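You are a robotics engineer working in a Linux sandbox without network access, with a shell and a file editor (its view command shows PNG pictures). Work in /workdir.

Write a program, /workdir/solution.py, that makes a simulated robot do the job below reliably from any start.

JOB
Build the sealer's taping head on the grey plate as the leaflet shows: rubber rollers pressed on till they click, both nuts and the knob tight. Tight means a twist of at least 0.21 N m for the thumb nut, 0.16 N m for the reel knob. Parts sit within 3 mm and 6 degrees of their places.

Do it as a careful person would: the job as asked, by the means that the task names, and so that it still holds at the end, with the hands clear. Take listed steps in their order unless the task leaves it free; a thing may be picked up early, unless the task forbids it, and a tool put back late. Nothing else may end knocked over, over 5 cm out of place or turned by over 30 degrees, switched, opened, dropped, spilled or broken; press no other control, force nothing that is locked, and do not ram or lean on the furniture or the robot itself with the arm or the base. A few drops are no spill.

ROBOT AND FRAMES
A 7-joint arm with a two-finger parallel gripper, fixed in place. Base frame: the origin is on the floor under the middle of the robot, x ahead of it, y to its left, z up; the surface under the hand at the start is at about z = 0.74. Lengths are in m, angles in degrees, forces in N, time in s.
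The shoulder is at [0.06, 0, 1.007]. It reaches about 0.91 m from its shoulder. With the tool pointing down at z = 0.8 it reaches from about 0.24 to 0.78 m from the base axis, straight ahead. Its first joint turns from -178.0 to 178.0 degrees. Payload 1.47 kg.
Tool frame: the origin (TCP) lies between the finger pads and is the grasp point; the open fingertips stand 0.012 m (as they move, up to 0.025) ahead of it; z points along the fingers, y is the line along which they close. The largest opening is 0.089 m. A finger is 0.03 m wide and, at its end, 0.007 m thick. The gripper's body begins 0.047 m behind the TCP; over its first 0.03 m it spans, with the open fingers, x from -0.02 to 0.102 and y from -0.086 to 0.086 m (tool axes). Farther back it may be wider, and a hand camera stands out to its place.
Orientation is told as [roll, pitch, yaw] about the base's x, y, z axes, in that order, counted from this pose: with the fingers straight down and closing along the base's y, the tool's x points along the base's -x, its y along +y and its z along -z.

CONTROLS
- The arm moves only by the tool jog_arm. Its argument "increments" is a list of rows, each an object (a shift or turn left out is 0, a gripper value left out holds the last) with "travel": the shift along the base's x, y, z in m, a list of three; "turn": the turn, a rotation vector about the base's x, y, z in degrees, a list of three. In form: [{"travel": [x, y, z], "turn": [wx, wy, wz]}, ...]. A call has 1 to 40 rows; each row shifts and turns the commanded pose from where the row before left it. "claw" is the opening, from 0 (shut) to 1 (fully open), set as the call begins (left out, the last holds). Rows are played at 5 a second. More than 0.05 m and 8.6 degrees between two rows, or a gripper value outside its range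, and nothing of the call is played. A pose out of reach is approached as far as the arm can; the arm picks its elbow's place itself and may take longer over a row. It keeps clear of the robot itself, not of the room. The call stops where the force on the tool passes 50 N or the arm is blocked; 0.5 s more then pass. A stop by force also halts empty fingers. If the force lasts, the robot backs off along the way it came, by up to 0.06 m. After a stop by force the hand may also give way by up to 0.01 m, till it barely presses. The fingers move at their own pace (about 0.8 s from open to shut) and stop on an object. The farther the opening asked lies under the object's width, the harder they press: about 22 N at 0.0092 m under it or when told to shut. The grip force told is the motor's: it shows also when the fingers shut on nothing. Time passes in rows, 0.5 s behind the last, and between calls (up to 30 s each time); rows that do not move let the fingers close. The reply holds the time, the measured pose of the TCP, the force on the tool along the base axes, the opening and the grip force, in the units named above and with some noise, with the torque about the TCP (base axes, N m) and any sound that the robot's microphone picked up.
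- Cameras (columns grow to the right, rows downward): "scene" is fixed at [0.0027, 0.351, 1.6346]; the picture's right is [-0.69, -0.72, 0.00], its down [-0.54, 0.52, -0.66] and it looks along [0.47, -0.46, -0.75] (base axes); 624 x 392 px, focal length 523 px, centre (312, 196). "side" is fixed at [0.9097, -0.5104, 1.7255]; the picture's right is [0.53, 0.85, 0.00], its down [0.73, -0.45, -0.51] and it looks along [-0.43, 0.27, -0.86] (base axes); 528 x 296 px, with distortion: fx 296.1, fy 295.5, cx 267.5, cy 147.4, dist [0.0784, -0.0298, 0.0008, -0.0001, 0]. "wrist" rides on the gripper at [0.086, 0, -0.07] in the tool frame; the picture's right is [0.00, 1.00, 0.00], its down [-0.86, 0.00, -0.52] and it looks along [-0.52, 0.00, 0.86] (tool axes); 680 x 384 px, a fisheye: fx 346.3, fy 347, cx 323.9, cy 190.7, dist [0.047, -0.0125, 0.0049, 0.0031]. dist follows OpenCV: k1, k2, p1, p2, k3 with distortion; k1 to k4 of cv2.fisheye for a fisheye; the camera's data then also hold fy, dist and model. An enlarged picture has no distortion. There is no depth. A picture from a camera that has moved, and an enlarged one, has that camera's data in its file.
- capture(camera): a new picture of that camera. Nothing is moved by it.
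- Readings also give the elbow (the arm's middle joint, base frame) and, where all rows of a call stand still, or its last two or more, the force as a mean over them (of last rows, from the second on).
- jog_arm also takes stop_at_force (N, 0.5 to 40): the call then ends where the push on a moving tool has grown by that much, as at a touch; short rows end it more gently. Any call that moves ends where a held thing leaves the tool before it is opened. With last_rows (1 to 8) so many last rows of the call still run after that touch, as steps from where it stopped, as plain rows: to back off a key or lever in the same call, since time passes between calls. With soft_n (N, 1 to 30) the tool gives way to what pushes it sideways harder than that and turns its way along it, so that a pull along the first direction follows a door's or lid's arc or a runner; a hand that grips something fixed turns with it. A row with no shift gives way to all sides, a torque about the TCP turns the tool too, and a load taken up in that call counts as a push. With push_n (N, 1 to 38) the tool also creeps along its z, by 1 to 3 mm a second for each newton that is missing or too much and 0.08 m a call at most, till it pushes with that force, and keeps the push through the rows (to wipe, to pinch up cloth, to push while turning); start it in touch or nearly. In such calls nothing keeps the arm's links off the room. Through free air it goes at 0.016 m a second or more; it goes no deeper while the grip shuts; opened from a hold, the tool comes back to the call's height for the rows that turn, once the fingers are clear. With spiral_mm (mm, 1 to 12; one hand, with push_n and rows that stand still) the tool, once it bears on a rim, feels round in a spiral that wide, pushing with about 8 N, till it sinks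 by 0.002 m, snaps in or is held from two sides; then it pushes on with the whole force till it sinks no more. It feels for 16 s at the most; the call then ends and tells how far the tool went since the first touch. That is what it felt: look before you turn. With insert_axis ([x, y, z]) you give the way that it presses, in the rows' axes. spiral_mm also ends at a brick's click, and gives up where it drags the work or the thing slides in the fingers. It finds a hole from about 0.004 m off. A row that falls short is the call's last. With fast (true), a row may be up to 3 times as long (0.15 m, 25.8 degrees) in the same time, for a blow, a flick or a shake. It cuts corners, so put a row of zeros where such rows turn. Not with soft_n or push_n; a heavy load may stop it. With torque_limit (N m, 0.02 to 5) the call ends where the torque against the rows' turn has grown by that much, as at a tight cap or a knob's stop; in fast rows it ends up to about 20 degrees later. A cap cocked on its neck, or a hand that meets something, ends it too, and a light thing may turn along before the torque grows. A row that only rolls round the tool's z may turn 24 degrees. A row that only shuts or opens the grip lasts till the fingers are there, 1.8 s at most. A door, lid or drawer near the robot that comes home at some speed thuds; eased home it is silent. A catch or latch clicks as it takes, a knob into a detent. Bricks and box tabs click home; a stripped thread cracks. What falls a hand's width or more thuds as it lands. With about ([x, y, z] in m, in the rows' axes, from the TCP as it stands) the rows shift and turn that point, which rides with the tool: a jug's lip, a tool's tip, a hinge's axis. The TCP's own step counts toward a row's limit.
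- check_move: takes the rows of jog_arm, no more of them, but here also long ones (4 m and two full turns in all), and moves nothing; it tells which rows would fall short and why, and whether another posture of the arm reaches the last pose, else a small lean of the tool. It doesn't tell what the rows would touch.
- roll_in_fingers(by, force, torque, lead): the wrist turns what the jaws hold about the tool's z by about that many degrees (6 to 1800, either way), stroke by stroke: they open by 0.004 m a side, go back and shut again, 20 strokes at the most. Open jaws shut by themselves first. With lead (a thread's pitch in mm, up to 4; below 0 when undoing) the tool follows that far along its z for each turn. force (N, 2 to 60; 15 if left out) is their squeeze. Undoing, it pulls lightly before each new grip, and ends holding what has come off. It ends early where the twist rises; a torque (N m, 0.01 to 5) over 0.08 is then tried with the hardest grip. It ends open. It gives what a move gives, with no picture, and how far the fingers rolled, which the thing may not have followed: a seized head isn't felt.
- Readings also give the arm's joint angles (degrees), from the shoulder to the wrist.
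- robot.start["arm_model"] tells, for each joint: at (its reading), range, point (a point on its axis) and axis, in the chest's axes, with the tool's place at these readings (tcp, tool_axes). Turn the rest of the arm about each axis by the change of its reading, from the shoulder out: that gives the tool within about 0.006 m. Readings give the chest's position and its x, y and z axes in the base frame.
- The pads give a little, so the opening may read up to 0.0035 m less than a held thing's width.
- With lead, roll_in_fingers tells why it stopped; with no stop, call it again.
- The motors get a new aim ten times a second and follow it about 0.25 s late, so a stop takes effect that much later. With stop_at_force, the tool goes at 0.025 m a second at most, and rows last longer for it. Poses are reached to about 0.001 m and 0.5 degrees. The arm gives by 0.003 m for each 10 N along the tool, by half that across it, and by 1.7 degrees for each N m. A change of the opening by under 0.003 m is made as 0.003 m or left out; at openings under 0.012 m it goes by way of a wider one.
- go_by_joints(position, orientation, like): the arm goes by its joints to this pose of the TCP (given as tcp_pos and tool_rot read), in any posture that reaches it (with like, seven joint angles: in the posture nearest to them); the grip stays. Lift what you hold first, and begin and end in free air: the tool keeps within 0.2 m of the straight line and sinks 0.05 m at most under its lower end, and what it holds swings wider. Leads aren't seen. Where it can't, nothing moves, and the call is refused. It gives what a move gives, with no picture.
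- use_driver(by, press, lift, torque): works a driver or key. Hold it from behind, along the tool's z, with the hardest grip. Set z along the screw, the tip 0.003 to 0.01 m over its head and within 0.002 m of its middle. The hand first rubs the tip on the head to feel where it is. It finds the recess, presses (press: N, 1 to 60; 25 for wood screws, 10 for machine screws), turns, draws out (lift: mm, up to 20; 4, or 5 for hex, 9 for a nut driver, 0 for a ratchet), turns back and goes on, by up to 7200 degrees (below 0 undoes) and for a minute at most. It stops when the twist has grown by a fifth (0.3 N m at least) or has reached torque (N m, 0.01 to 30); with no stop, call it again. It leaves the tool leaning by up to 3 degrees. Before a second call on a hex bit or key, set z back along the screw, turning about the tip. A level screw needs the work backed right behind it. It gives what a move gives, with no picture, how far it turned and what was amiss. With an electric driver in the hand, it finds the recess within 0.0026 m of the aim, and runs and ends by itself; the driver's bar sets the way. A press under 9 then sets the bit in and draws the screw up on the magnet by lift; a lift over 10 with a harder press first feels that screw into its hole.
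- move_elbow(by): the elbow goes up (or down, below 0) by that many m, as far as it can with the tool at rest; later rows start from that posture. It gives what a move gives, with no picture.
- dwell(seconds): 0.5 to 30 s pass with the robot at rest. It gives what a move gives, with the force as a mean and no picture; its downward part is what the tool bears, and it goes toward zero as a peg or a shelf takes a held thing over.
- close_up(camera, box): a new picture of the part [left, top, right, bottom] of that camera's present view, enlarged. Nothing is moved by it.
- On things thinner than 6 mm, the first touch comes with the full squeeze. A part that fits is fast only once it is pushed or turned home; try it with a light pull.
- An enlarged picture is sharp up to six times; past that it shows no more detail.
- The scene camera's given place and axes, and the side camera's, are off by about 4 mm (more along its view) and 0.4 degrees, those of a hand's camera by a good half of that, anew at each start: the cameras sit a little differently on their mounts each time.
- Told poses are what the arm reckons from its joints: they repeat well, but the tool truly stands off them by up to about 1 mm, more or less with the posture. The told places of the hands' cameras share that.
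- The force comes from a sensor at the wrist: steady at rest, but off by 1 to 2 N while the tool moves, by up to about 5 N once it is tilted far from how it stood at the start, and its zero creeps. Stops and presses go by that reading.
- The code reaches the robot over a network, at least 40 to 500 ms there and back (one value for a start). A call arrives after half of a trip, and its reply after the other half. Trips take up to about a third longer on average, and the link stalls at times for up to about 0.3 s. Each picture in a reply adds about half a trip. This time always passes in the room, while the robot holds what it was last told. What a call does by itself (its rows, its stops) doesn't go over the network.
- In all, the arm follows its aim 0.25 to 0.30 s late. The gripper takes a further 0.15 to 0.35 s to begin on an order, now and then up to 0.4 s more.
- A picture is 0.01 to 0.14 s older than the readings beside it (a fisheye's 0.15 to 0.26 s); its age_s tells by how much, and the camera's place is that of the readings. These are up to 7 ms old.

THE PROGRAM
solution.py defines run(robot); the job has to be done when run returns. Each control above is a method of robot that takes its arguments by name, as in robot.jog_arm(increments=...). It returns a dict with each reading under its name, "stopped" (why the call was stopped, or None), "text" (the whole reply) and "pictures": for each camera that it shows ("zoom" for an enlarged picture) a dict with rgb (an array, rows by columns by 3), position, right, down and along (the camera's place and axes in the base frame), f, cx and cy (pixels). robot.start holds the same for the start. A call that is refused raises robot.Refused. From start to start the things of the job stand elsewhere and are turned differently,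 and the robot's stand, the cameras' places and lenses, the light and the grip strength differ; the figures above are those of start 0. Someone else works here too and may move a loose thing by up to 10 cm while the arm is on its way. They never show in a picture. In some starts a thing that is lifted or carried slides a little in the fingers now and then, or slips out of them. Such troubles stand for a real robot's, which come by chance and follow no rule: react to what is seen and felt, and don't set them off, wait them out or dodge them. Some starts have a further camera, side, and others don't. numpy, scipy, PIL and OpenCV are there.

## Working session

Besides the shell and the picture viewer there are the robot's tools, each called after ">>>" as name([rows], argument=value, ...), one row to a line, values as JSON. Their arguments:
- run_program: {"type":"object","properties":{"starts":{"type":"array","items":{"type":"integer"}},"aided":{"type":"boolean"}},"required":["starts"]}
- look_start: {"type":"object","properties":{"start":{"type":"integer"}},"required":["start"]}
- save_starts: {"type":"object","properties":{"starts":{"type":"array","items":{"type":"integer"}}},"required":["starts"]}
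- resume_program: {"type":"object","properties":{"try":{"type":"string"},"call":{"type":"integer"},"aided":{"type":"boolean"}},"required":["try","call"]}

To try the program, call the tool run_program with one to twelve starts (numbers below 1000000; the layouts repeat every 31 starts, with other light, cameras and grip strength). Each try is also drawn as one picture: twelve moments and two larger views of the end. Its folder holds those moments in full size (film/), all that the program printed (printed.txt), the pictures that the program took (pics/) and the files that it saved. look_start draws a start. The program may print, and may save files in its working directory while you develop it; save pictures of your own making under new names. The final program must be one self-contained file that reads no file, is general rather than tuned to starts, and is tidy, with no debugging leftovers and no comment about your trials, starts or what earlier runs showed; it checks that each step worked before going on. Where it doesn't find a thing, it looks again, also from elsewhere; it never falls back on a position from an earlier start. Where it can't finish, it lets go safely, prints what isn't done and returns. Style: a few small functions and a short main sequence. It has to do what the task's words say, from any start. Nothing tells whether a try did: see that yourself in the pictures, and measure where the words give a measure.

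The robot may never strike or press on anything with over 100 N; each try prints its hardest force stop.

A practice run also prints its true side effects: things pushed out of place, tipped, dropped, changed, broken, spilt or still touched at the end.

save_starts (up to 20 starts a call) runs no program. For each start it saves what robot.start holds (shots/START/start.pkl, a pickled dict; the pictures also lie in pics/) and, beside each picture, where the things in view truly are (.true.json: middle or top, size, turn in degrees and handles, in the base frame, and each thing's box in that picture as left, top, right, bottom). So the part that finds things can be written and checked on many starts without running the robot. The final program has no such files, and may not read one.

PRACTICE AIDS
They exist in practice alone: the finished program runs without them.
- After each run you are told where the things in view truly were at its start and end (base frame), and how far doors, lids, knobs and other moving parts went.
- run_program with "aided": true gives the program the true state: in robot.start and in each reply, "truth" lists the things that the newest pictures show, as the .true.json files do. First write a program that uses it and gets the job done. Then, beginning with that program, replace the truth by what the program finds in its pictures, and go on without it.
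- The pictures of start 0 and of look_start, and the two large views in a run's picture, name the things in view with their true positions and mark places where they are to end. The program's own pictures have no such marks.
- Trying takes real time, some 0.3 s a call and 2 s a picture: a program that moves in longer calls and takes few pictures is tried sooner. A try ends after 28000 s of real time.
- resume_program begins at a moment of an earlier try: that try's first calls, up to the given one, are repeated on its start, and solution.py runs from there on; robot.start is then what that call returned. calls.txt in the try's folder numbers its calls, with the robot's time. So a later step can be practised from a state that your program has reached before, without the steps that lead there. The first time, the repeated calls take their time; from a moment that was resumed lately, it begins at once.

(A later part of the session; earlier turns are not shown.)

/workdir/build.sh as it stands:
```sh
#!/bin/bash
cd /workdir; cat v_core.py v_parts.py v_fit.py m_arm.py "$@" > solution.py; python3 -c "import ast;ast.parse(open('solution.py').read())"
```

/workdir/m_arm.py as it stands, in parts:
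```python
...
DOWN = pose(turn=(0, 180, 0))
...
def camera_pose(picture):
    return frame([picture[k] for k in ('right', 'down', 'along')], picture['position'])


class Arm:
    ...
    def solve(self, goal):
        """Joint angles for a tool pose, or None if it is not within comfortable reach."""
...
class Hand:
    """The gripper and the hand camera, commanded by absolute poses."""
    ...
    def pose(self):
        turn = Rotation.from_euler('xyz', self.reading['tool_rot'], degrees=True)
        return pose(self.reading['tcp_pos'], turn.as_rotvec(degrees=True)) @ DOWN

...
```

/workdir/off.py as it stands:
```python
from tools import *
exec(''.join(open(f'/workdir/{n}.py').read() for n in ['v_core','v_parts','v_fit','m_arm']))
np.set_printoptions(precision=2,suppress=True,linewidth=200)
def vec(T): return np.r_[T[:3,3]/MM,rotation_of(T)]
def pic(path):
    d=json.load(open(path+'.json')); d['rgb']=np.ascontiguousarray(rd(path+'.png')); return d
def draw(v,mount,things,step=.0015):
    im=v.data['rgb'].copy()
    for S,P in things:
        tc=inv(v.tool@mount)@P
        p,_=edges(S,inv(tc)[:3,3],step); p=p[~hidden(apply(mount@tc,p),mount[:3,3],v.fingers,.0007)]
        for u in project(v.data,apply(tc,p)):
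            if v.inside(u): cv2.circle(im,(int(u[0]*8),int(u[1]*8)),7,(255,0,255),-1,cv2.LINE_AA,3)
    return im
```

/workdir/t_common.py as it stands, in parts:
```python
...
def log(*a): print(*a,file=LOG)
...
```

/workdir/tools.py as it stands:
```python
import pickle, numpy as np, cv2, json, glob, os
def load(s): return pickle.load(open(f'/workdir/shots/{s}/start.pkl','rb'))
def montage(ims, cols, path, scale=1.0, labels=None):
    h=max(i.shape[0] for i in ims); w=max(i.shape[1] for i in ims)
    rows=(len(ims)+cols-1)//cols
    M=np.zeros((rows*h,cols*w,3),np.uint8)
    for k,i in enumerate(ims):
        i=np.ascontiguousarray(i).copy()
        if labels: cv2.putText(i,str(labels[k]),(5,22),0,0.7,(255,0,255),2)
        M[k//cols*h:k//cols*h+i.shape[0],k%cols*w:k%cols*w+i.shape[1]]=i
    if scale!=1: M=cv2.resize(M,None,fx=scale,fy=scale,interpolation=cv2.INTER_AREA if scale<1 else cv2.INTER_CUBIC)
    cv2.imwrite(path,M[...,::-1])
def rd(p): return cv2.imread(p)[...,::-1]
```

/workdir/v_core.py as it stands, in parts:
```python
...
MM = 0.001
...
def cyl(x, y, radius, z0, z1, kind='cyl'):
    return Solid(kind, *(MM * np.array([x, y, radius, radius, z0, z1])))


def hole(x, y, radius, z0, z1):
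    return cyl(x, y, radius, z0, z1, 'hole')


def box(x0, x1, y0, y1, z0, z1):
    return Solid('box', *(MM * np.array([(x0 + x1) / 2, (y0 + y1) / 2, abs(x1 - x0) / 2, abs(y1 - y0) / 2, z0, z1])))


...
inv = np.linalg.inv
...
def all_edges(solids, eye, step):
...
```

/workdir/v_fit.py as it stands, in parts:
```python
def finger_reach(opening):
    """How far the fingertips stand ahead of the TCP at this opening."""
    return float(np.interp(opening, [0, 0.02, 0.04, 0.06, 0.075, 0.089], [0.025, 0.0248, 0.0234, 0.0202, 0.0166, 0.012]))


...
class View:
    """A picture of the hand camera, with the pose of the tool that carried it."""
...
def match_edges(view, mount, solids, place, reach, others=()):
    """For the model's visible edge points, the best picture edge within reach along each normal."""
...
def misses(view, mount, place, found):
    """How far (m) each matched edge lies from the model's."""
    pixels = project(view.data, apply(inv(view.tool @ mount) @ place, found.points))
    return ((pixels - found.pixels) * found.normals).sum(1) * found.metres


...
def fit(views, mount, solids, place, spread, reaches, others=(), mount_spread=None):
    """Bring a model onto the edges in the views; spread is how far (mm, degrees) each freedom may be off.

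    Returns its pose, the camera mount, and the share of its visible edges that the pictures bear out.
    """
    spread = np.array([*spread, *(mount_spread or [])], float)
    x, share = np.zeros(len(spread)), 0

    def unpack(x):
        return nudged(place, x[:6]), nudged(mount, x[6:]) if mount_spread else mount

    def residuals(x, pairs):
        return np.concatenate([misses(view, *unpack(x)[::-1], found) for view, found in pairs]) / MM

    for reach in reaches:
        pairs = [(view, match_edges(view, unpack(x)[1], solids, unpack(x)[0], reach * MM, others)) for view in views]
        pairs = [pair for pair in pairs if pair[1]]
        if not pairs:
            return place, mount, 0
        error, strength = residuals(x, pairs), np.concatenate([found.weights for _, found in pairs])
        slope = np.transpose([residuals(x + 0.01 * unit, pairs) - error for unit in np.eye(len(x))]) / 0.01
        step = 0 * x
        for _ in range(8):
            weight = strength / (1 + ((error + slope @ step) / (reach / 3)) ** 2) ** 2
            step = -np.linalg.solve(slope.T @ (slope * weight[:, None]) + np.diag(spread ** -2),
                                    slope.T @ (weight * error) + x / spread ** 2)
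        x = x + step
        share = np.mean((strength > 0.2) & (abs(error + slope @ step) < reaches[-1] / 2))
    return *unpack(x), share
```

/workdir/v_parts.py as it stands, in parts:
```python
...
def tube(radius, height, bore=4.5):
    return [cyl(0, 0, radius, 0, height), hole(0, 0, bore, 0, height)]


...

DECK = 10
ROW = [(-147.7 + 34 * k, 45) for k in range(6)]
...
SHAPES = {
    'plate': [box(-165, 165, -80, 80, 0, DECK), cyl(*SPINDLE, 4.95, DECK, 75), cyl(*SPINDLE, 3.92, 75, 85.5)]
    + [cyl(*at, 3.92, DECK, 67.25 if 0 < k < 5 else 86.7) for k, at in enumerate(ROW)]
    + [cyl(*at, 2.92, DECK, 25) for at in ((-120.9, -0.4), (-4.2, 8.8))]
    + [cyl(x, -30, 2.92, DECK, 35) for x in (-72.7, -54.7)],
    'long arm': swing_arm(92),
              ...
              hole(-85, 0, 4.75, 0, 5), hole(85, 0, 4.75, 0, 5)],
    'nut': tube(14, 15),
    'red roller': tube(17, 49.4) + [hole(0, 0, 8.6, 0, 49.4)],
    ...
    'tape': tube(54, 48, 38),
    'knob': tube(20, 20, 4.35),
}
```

View /workdir/tmp/a.png

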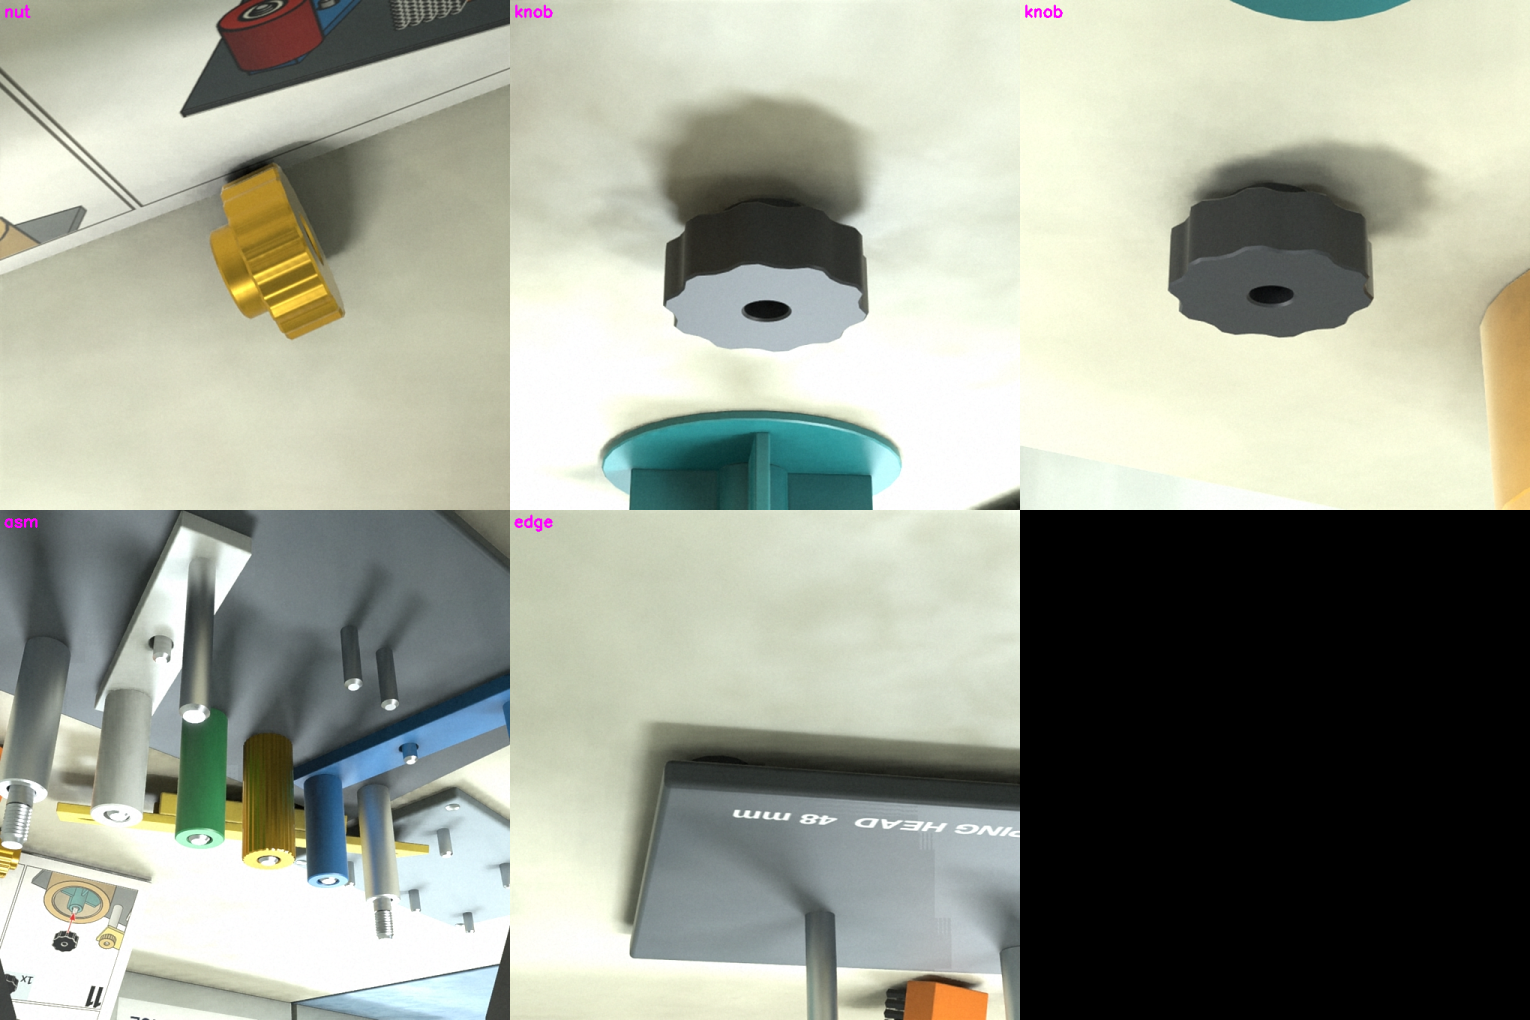

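```bash
cd /workdir
cat > dims.py <<'E'
from off import *
from scipy.spatial import cKDTree
def fitdims(views,M0,model,p0,place,sig,csig=0,reaches=(3,3,2,1.5,1,.7,.5,.5),step=.0015,psig=1.5):
    names=list(p0); n=len(names); x=np.zeros(n+12); p0v=np.array([p0[k] for k in names],float)
    sg=np.r_[np.ones(n)*psig,sig,np.array([3,3,3,.3,.3,.3])*csig]+1e-6
    def un(x): return model(**dict(zip(names,p0v+x[:n]))),pose(x[n:n+3]*MM)@place@pose(turn=x[n+3:n+6]),M0@pose(x[n+6:n+9]*MM,x[n+9:])
    for r in reaches:
        S,P,M=un(x); J=[];E=[];W=[]
        for v in views:
            m=match_edges(v,M,S,P,r*MM)
            if m is None: continue
            eye=(inv(P)@v.tool@M)[:3,3]; A=all_edges(S,eye,step)[:,:3]
            idx=cKDTree(A).query(m.points)[1]
            e=misses(v,M,P,m)/MM; j=[]
            for k in range(len(x)):
                d=x.copy(); d[k]+=1e-5; S2,P2,M2=un(d); B=all_edges(S2,eye,step)[:,:3] if k<n else A
                if len(B)!=len(A): d[k]-=2e-5; S2,P2,M2=un(d); B=all_edges(S2,eye,step)[:,:3]
                j.append((misses(v,M2,P2,m._replace(points=B[idx]))/MM-e)/(d[k]-x[k]))
            J.append(np.array(j).T);E.append(e);W.append(m.weights)
        J=np.vstack(J);E=np.concatenate(E);W=np.concatenate(W); dx=np.zeros(len(x))
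        for it in range(8):
            w=W/(1+((E+J@dx)/(r/3))**2)**2/.5**2
            dx=-np.linalg.solve(J.T@(J*w[:,None])+np.diag(sg**-2),J.T@(w*E)+x/sg**2)
        x+=dx
    S,P,M=un(x)
    print({k:round(float(a),2) for k,a in zip(names,p0v+x[:n])}); print('  pose',vec(P),'cam',x[n+6:],'med',np.median(abs(E[W>.3])).round(3))
    return S,P,M
def oldviews(path):
    L=pickle.load(open(path,'rb')); h=Hand(type('R',(),{'start':load(0)}))
    return h.mount,[(l['tag'],View(l['pic'],camera_pose(l['pic'])@inv(h.mount),l['w'])) for l in L if l['tag']!='grip']
E
python3 - <<'E'
from dims import *
M0,V=oldviews('runs/007_start0/log.pkl'); _,V2=oldviews('runs/008_start0/log.pkl')
print([t for t,_ in V]); print([t for t,_ in V2])
M2=pickle.load(open('tmp/M2.pkl','rb')); print(vec(inv(M0)@M2) if not isinstance(M2,tuple) else M2)
E
```

```text
['plate', 'plate', 'plate', 'plate', 'plate', 'plate', 'plate', 'plate', 'long swing arm', 'long swing arm', 'short swing arm', 'short swing arm', 'knurled roller', 'knurled roller', 'guide roller', 'guide roller', 'spacer tube', 'spacer tube', 'spacer tube', 'spacer tube', 'wiping brush', 'wiping brush', 'cover plate', 'cover plate', 'reel hub', 'reel hub', 'rubber roller', 'rubber roller', 'rubber roller', 'rubber roller', 'thumb nut', 'thumb nut', 'reel knob', 'reel knob']
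['plate', 'plate', 'plate', 'plate', 'plate', 'plate', 'plate', 'plate', 'plate', 'plate', 'plate', 'plate', 'long swing arm', 'long swing arm', 'long swing arm', 'short swing arm', 'short swing arm', 'short swing arm', 'cover plate', 'cover plate', 'cover plate', 'reel hub', 'reel hub', 'reel hub', 'tape', 'tape', 'tape', 'finger', 'finger', 'finger', 'finger']
[ 1.9   0.25 -3.49 -0.03 -0.12 -0.19]
```

```bash
cd /workdir && python3 - <<'E'
from dims import *
M0,V=oldviews('runs/007_start0/log.pkl'); _,V2=oldviews('runs/008_start0/log.pkl')
M2=pickle.load(open('tmp/M2.pkl','rb'))
PV=[v for t,v in V+V2 if t=='plate']
def pin(x,y,r,z0,z1,c): return [cyl(x,y,r,z0,z1-c),cyl(x,y,r-c,z1-c,z1)]
def model(hx,hy,z0,z1,x0,pitch,ry,r,top,stud,c,sx,sy,sr,sz,stop,ax,ay,bx,by,rs,st,cx,cy,cd,ct,deck):
    S=[box(-hx,hx,-hy,hy,z0,z1),cyl(sx,sy,sr,deck,sz)]+pin(sx,sy,r,sz,stop,c)
    for k in range(6): S+=pin(x0+pitch*k,ry,r,deck,top if 0<k<5 else stud,c)
    S+=pin(ax,ay,rs,deck,st,c)+pin(bx,by,rs,deck,st,c)+pin(cx-cd,cy,rs,deck,ct,c)+pin(cx+cd,cy,rs,deck,ct,c)
    return S
p0=dict(hx=165,hy=80,z0=4,z1=10.5,x0=-147.7,pitch=34,ry=45,r=3.92,top=68.4,stud=88,c=1.2,sx=105.3,sy=15,sr=5,sz=75,stop=86.7,ax=-120.9,ay=-.4,bx=-4.2,by=8.8,rs=2.92,st=26,cx=-63.7,cy=-30,cd=9,ct=36,deck=12)
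P0=pose((.4716,-.2012,.74),(0,0,-84.48))
for cs in (0,1):
  S,P,M=fitdims(PV,M2,model,p0,P0,(3,3,.001,.001,.001,1),cs,reaches=(2,1.5,1,.7,.5,.5,.4))
montage([draw(v,M,[(S,P)]) for v in PV[8:14]],3,'tmp/a.png',.9)
for t,xy,mod,p in [('thumb nut',(.357,-.486),lambda R,z0,z1,b,rb:[cyl(0,0,R,z0,z1),hole(0,0,b,0,z1),cyl(0,0,rb,0,z0)],dict(R=13.7,z0=5,z1=15,b=4.5,rb=8)),
   ('reel knob',(.416,-.533),lambda R,z0,z1,b,rb:[cyl(0,0,R,z0,z1),hole(0,0,b,0,z1),cyl(0,0,rb,0,z0)],dict(R=19.3,z0=5,z1=20,b=4.4,rb=10)),
   ('knurled roller',(.387,-.001),lambda R,z0,z1,b:[cyl(0,0,R,z0,z1),hole(0,0,b,0,z1)],dict(R=11,z0=0,z1=55,b=4.5)),
   ('guide roller',(.673,.007),lambda R,z0,z1,b:[cyl(0,0,R,z0,z1),hole(0,0,b,0,z1)],dict(R=9.5,z0=0,z1=55,b=4.5))]:
    vs=[v for tt,v in V if tt==t]
    if t=='reel knob':
        _,L=pickle.load(open('runs/012_start0/log.pkl','rb')); vs+=[View(l[1],l[2],l[3]) for l in L if l[0]=='knob']
    print(t); fitdims(vs,M2,mod,p,pose((*xy,.74)),(3,3,.001,.001,.001,.001),0)
E
```

```text
{'hx': 165.82, 'hy': 80.46, 'z0': 9.36, 'z1': 9.37, 'x0': -148.14, 'pitch': 33.96, 'ry': 44.62, 'r': 3.94, 'top': 67.19, 'stud': 87.32, 'c': 0.1, 'sx': 105.55, 'sy': 15.76, 'sr': 4.92, 'sz': 74.18, 'stop': 85.4, 'ax': -121.21, 'ay': -0.45, 'bx': -4.32, 'by': 8.96, 'rs': 2.47, 'st': 24.57, 'cx': -63.83, 'cy': -30.02, 'cd': 8.99, 'ct': 34.6, 'deck': 12.47}
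  pose [ 471.58 -201.52  740.      0.      0.    -84.42] cam [-0.  0.  0. -0. -0. -0.] med 0.25
{'hx': 164.78, 'hy': 79.88, 'z0': 10.84, 'z1': 10.84, 'x0': -147.6, 'pitch': 33.96, 'ry': 44.91, 'r': 3.92, 'top': 66.94, 'stud': 86.32, 'c': -0.01, 'sx': 105.24, 'sy': 14.97, 'sr': 4.93, 'sz': 74.75, 'stop': 85.34, 'ax': -120.91, 'ay': -0.41, 'bx': -4.14, 'by': 8.78, 'rs': 2.93, 'st': 24.9, 'cx': -63.73, 'cy': -29.97, 'cd': 8.98, 'ct': 34.8, 'deck': 12.25}
  pose [ 471.73 -201.39  740.      0.      0.    -84.47] cam [-1.23 -0.42  0.35 -0.11  0.12  0.13] med 0.146
thumb nut
{'R': 13.21, 'z0': 5.04, 'z1': 14.73, 'b': 4.14, 'rb': 8.0}
  pose [ 356.63 -486.    740.      0.      0.      0.  ] cam [-0.  0. -0. -0. -0. -0.] med 0.121
reel knob
{'R': 18.98, 'z0': 6.64, 'z1': 20.42, 'b': 4.47, 'rb': 9.45}
  pose [ 416.23 -532.73  740.      0.     -0.      0.  ] cam [ 0. -0.  0.  0.  0.  0.] med 0.198
knurled roller
{'R': 10.94, 'z0': 0.33, 'z1': 54.98, 'b': 4.65}
  pose [386.52  -1.73 740.     0.    -0.    -0.  ] cam [-0. -0. -0.  0. -0. -0.] med 0.088
guide roller
{'R': 9.43, 'z0': 0.57, 'z1': 54.92, 'b': 4.53}
  pose [672.69   6.5  740.     0.    -0.     0.  ] cam [-0. -0. -0.  0. -0.  0.] med 0.029
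```

View /workdir/tmp/a.png

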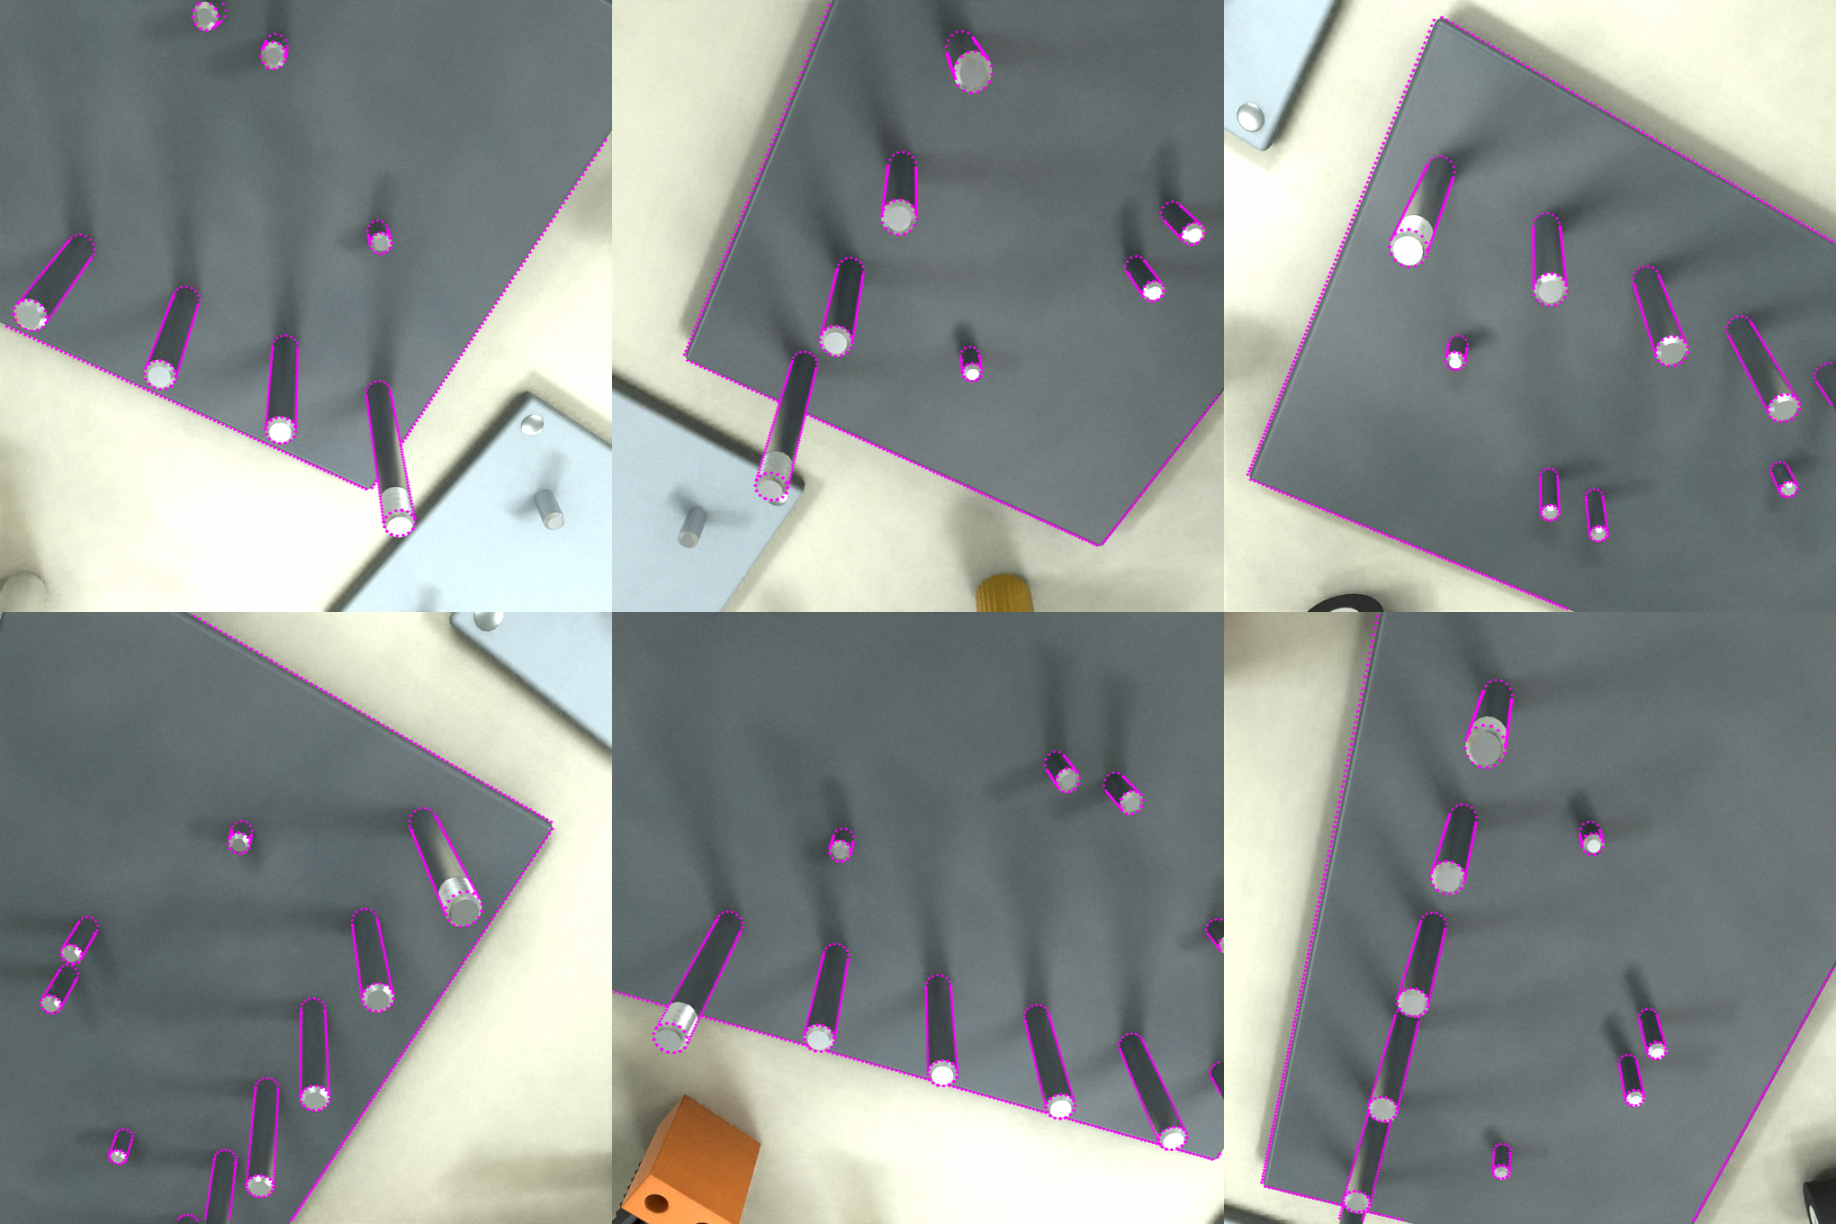

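```bash
cd /workdir && python3 - <<'E'
s=open('v_parts.py').read()
s=s.replace('DECK = 10','DECK = 12').replace("box(-165, 165, -80, 80, 0, DECK)","box(-164.9, 164.9, -79.9, 79.9, 3.2, 10.8)").replace("67.25 if 0 < k < 5 else 86.7","67 if 0 < k < 5 else 86.5").replace("-147.7","-147.65")
s=s.replace("'nut': tube(14, 15),","'nut': [cyl(0, 0, 13.5, 5, 14.8), cyl(0, 0, 8, 0, 5), hole(0, 0, 4.3, 0, 14.8)],").replace("'knob': tube(20, 20, 4.35),","'knob': [cyl(0, 0, 19.3, 6, 20), cyl(0, 0, 9.5, 0, 6), hole(0, 0, 4.4, 0, 20)],")
open('v_parts.py','w').write(s)
E
python3 - <<'E'
from off import *
s=load(0); h=Hand(type('R',(),{'start':s}))
V=[View(d,t,.089) for d,t in pickle.load(open('runs/011_start0/calib.pkl','rb'))]
P,M,sh=fit(V,h.mount,SHAPES['plate'],pose((.472,-.201,.74),(0,0,-84)),(5,5,1,.05,.05,2),(8,5,3,2,1.5,1,1,.7),mount_spread=(3,3,3,.3,.3,.3))
print(vec(P),vec(inv(h.mount)@M),sh)
ims=[]
for n,k,H,w in (('065','knurled roller',55,.022),('085','guide roller',55,.019),('105','spacer',58,.016)):
    v=View(pic(f'runs/011_start0/pics/{n}_zoom'),np.eye(4),w)
    G=pose((0,0,(H-22)*MM+finger_reach(w)))@DOWN
    for sp in (2,10):
        Q,_,sh=fit([v],M,SHAPES[k],inv(G),(sp,sp,sp,sp,sp,.01),(5,3,2,1,.7,.5)); print(vec(G@Q),sh)
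    ims.append(draw(v,M,[(SHAPES[k],Q)]))
montage(ims,3,'tmp/a.png',.9)
E
```

```text
[ 471.54 -201.27  739.71    0.03   -0.    -84.47] [ 1.22  0.15 -2.91 -0.11 -0.07 -0.06] 0.6032200357781753
[ 0.25 -0.53 -0.08  0.56  0.24  0.  ] 0.5359477124183006
[ 2.44 -0.36 -1.6   0.61 -0.43 -0.  ] 0.7532467532467533
[ 0.55 -0.7  -0.16 -0.03  0.13  0.  ] 0.6618705035971223
[ 2.   -0.67 -0.79 -0.01 -0.64 -0.  ] 0.7714285714285715
[ 0.92 -0.21  0.53  0.98  0.53  0.  ] 0.6240601503759399
[ 1.8  -0.19  0.84  1.15 -1.04  0.  ] 0.7651515151515151
```

View /workdir/tmp/a.png

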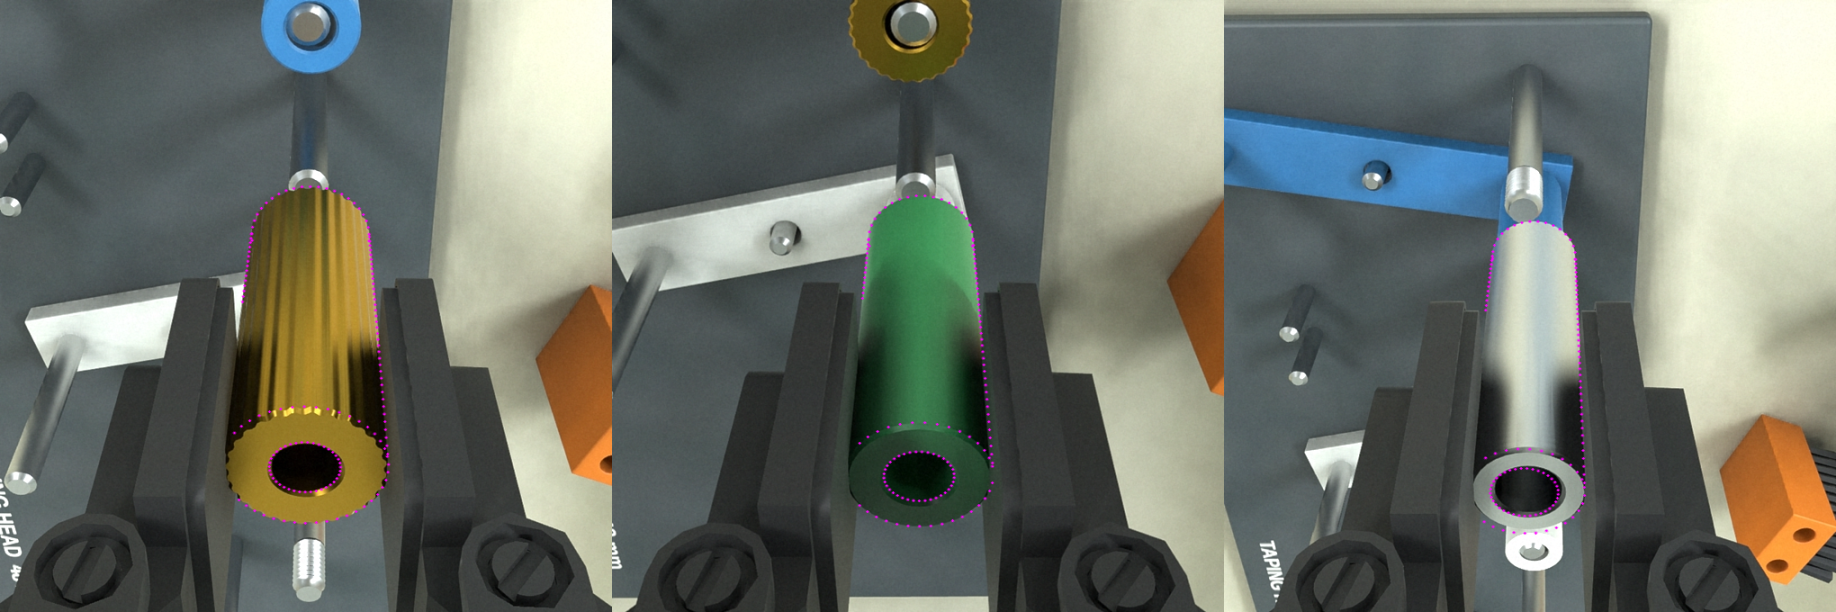

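```bash
cd /workdir && sed -i 's/weight = strength \/ (1 + ((error/weight = 10 * strength \/ (1 + ((error/' v_fit.py && python3 - <<'E'
from dims import *
M0,V=oldviews('runs/007_start0/log.pkl'); _,V2=oldviews('runs/008_start0/log.pkl')
V=V+V2; PV=[v for t,v in V if t=='plate']
for sub in (PV,PV[:8],PV[8:]):
  P,M,sh=fit(sub,M0,SHAPES['plate'],pose((.472,-.201,.74),(0,0,-84)),(5,5,1,.05,.05,2),(8,5,3,2,1.5,1,1,.7,.5),mount_spread=(3,3,3,.3,.3,.3))
  print(vec(P),vec(inv(M0)@M),sh)
P,M,sh=fit(PV,M0,SHAPES['plate'],pose((.472,-.201,.74),(0,0,-84)),(5,5,.01,.05,.05,2),(8,5,3,2,1.5,1,1,.7,.5),mount_spread=(3,3,3,.3,.3,.3))
print(vec(P),vec(inv(M0)@M),sh); pickle.dump(M,open('tmp/M3.pkl','wb'))
tb=lambda R,z0,z1,b,zb:[cyl(0,0,R,z0,z1),hole(0,0,b,0,zb)]
def go(t,xy,yaw,mod,p,idx=None,P=None,sig=None):
    vs=[v for tt,v in V if tt==t]; vs=vs if idx is None else [vs[i] for i in idx]
    print(t,end=' '); return vs,fitdims(vs,M,mod,p,pose((*xy,.74),(0,0,yaw or 0)) if P is None else P,sig or (3,3,.001,.001,.001,.001 if yaw is None else 2),0,reaches=(2,1.5,1,.7,.5,.5,.4))
go('knurled roller',(.387,-.001),None,tb,dict(R=11,z0=0,z1=55,b=4.5,zb=55))
go('guide roller',(.673,.007),None,tb,dict(R=9.5,z0=0,z1=55,b=4.5,zb=55))
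go('spacer tube',(.429,.073),None,tb,dict(R=8,z0=0,z1=58,b=4.5,zb=58),[0,1])
go('spacer tube',(.652,-.111),None,tb,dict(R=8,z0=0,z1=58,b=4.5,zb=58),[2,3])
go('tape',(.43,-.648),None,tb,dict(R=54,z0=0,z1=48,b=38,zb=48))
arm=lambda R,z1,b,zb,L,x0,x1,w,t0,t,pt,mh:[cyl(0,0,R,t,z1),hole(0,0,b,0,zb),box(-x0,L+x1,-w,w,t0,t),hole(L/2,0,mh,0,t),cyl(L,0,3.92,t,pt)]
for t,c,yaw,L in (('long swing arm',(.645,.169),117,92),('short swing arm',(.327,.064),162,74)):
    go(t,np.array(c)-L/2000*np.array([np.cos(np.radians(yaw)),np.sin(np.radians(yaw))]),yaw,arm,dict(R=9,z1=56,b=4.5,zb=56,L=L,x0=11,x1=11,w=11,t0=0,t=7.5,pt=59,mh=4))
go('cover plate',(.3,-.297),98,lambda a,w,t0,t,f,wi,h,hx,r:[box(-a,a,-w,w,t0,t),box(-f,f,wi,w,t,h),box(-f,f,-w,-wi,t,h),hole(-hx,0,r,0,t),hole(hx,0,r,0,t)],dict(a=99,w=20,t0=0,t=5,f=50,wi=17,h=16,hx=85,r=4.75))
go('reel hub',(.542,-.453),-61,lambda R,z1,b,D,d0,d,f,fw,fh:[cyl(0,0,R,d,z1),hole(0,0,b,0,z1),cyl(0,0,D,d0,d),box(-f,f,-fw,fw,d,fh),box(-fw,fw,-f,f,d,fh)],dict(R=11,z1=64,b=5.5,D=46,d0=0,d=3,f=37,fw=2,fh=44.5))
go('wiping brush',(.614-.008*np.sin(np.radians(73)),-.204+.008*np.cos(np.radians(73))),73,lambda a,w,z0,z1,hx,r:[box(-a,a,-w,w,z0,z1),box(-13,13,-25,-w,4,45),hole(-hx,0,r,0,z1),hole(hx,0,r,0,z1)],dict(a=17,w=9,z0=0,z1=48,hx=9,r=3.85))
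rr=lambda R,L,b,c:[cyl(0,0,R,-L/2,L/2),hole(0,0,b,-L/2,L/2),hole(0,0,c,-L/2,L/2)]
go('rubber roller',None,None,rr,dict(R=17,L=49.4,b=4.55,c=8.6),[0,1],pose((.526,.266,.757),(0,0,131+90))@pose(turn=(0,90,0)),(3,3,.001,2,.001,.001))
go('rubber roller',None,None,rr,dict(R=17,L=49.4,b=4.55,c=8.6),[2,3],pose((.322,-.116,.757),(0,0,-54+90))@pose(turn=(0,90,0)),(3,3,.001,2,.001,.001))
E
```

```text
[ 471.69 -201.32  739.39    0.07    0.05  -84.47] [ 0.89 -0.37 -2.65 -0.11 -0.05 -0.08] 0.5653961497533133
[ 471.71 -201.18  739.79    0.08    0.01  -84.6 ] [ 1.4  -0.58 -2.98 -0.17 -0.16  0.01] 0.48064743138634763
[ 471.69 -201.41  738.8     0.      0.02  -84.46] [ 1.06 -0.46 -2.25 -0.07 -0.1  -0.1 ] 0.6962923159591617
[ 471.69 -201.32  740.      0.07    0.05  -84.47] [ 0.88 -0.06 -3.18 -0.11 -0.05 -0.08] 0.5641869014220761
knurled roller {'R': 10.83, 'z0': 0.02, 'z1': 54.84, 'b': 4.7, 'zb': 54.55}
  pose [387.08  -1.4  740.    -0.    -0.     0.  ] cam [ 0.  0.  0. -0.  0. -0.] med 0.076
guide roller {'R': 9.38, 'z0': 0.44, 'z1': 54.86, 'b': 4.53, 'zb': 54.79}
  pose [673.33   6.7  740.     0.    -0.     0.  ] cam [ 0. -0. -0.  0.  0.  0.] med 0.079
spacer tube {'R': 7.96, 'z0': 0.92, 'z1': 57.48, 'b': 4.59, 'zb': 57.28}
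  pose [428.62  72.25 740.     0.     0.     0.  ] cam [ 0.  0. -0.  0.  0.  0.] med 0.035
spacer tube {'R': 8.02, 'z0': 0.62, 'z1': 57.26, 'b': 4.66, 'zb': 56.99}
  pose [ 652.03 -111.66  740.      0.      0.      0.  ] cam [ 0.  0.  0. -0.  0.  0.] med 0.086
tape {'R': 53.81, 'z0': 0.63, 'z1': 47.45, 'b': 37.9, 'zb': 47.47}
  pose [ 429.63 -648.5   740.     -0.     -0.      0.  ] cam [ 0.  0.  0. -0.  0.  0.] med 0.082
long swing arm {'R': 8.91, 'z1': 55.45, 'b': 4.53, 'zb': 55.41, 'L': 91.97, 'x0': 10.8, 'x1': 11.06, 'w': 10.87, 't0': 0.05, 't': 6.9, 'pt': 58.94, 'mh': 4.03}
  pose [665.75 127.25 740.     0.    -0.   116.8 ] cam [-0.  0. -0. -0. -0. -0.] med 0.061
short swing arm {'R': 9.1, 'z1': 55.69, 'b': 4.48, 'zb': 55.61, 'L': 73.91, 'x0': 10.81, 'x1': 10.95, 'w': 10.93, 't0': 0.83, 't': 7.3, 'pt': 58.91, 'mh': 3.94}
  pose [361.73  51.81 740.    -0.    -0.   161.65] cam [ 0.  0. -0. -0.  0.  0.] med 0.092
cover plate {'a': 98.69, 'w': 19.82, 't0': 0.43, 't': 4.83, 'f': 49.54, 'wi': 17.16, 'h': 15.78, 'hx': 84.83, 'r': 4.73}
  pose [ 299.67 -297.35  740.      0.     -0.     97.93] cam [ 0. -0. -0.  0.  0.  0.] med 0.076
reel hub {'R': 11.03, 'z1': 63.46, 'b': 5.55, 'D': 45.94, 'd0': 2.24, 'd': 2.29, 'f': 36.74, 'fw': 1.88, 'fh': 44.02}
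  pose [ 542.19 -453.6   740.      0.      0.    -61.55] cam [ 0. -0.  0.  0.  0. -0.] med 0.112
wiping brush {'a': 16.85, 'w': 8.96, 'z0': -0.07, 'z1': 47.72, 'hx': 9.0, 'r': 3.89}
  pose [ 606.41 -202.04  740.      0.     -0.     73.04] cam [ 0. -0. -0.  0.  0.  0.] med 0.084
rubber roller {'R': 16.94, 'L': 49.88, 'b': 4.83, 'c': 8.84}
  pose [ 526.18  265.22  757.    102.42   39.91 -102.42] cam [-0. -0. -0.  0. -0. -0.] med 0.04
rubber roller {'R': 16.97, 'L': 49.52, 'b': 8.44, 'c': 8.56}
  pose [ 321.44 -115.83  757.    -31.81   85.86   31.81] cam [-0. -0. -0.  0. -0. -0.] med 0.043
```

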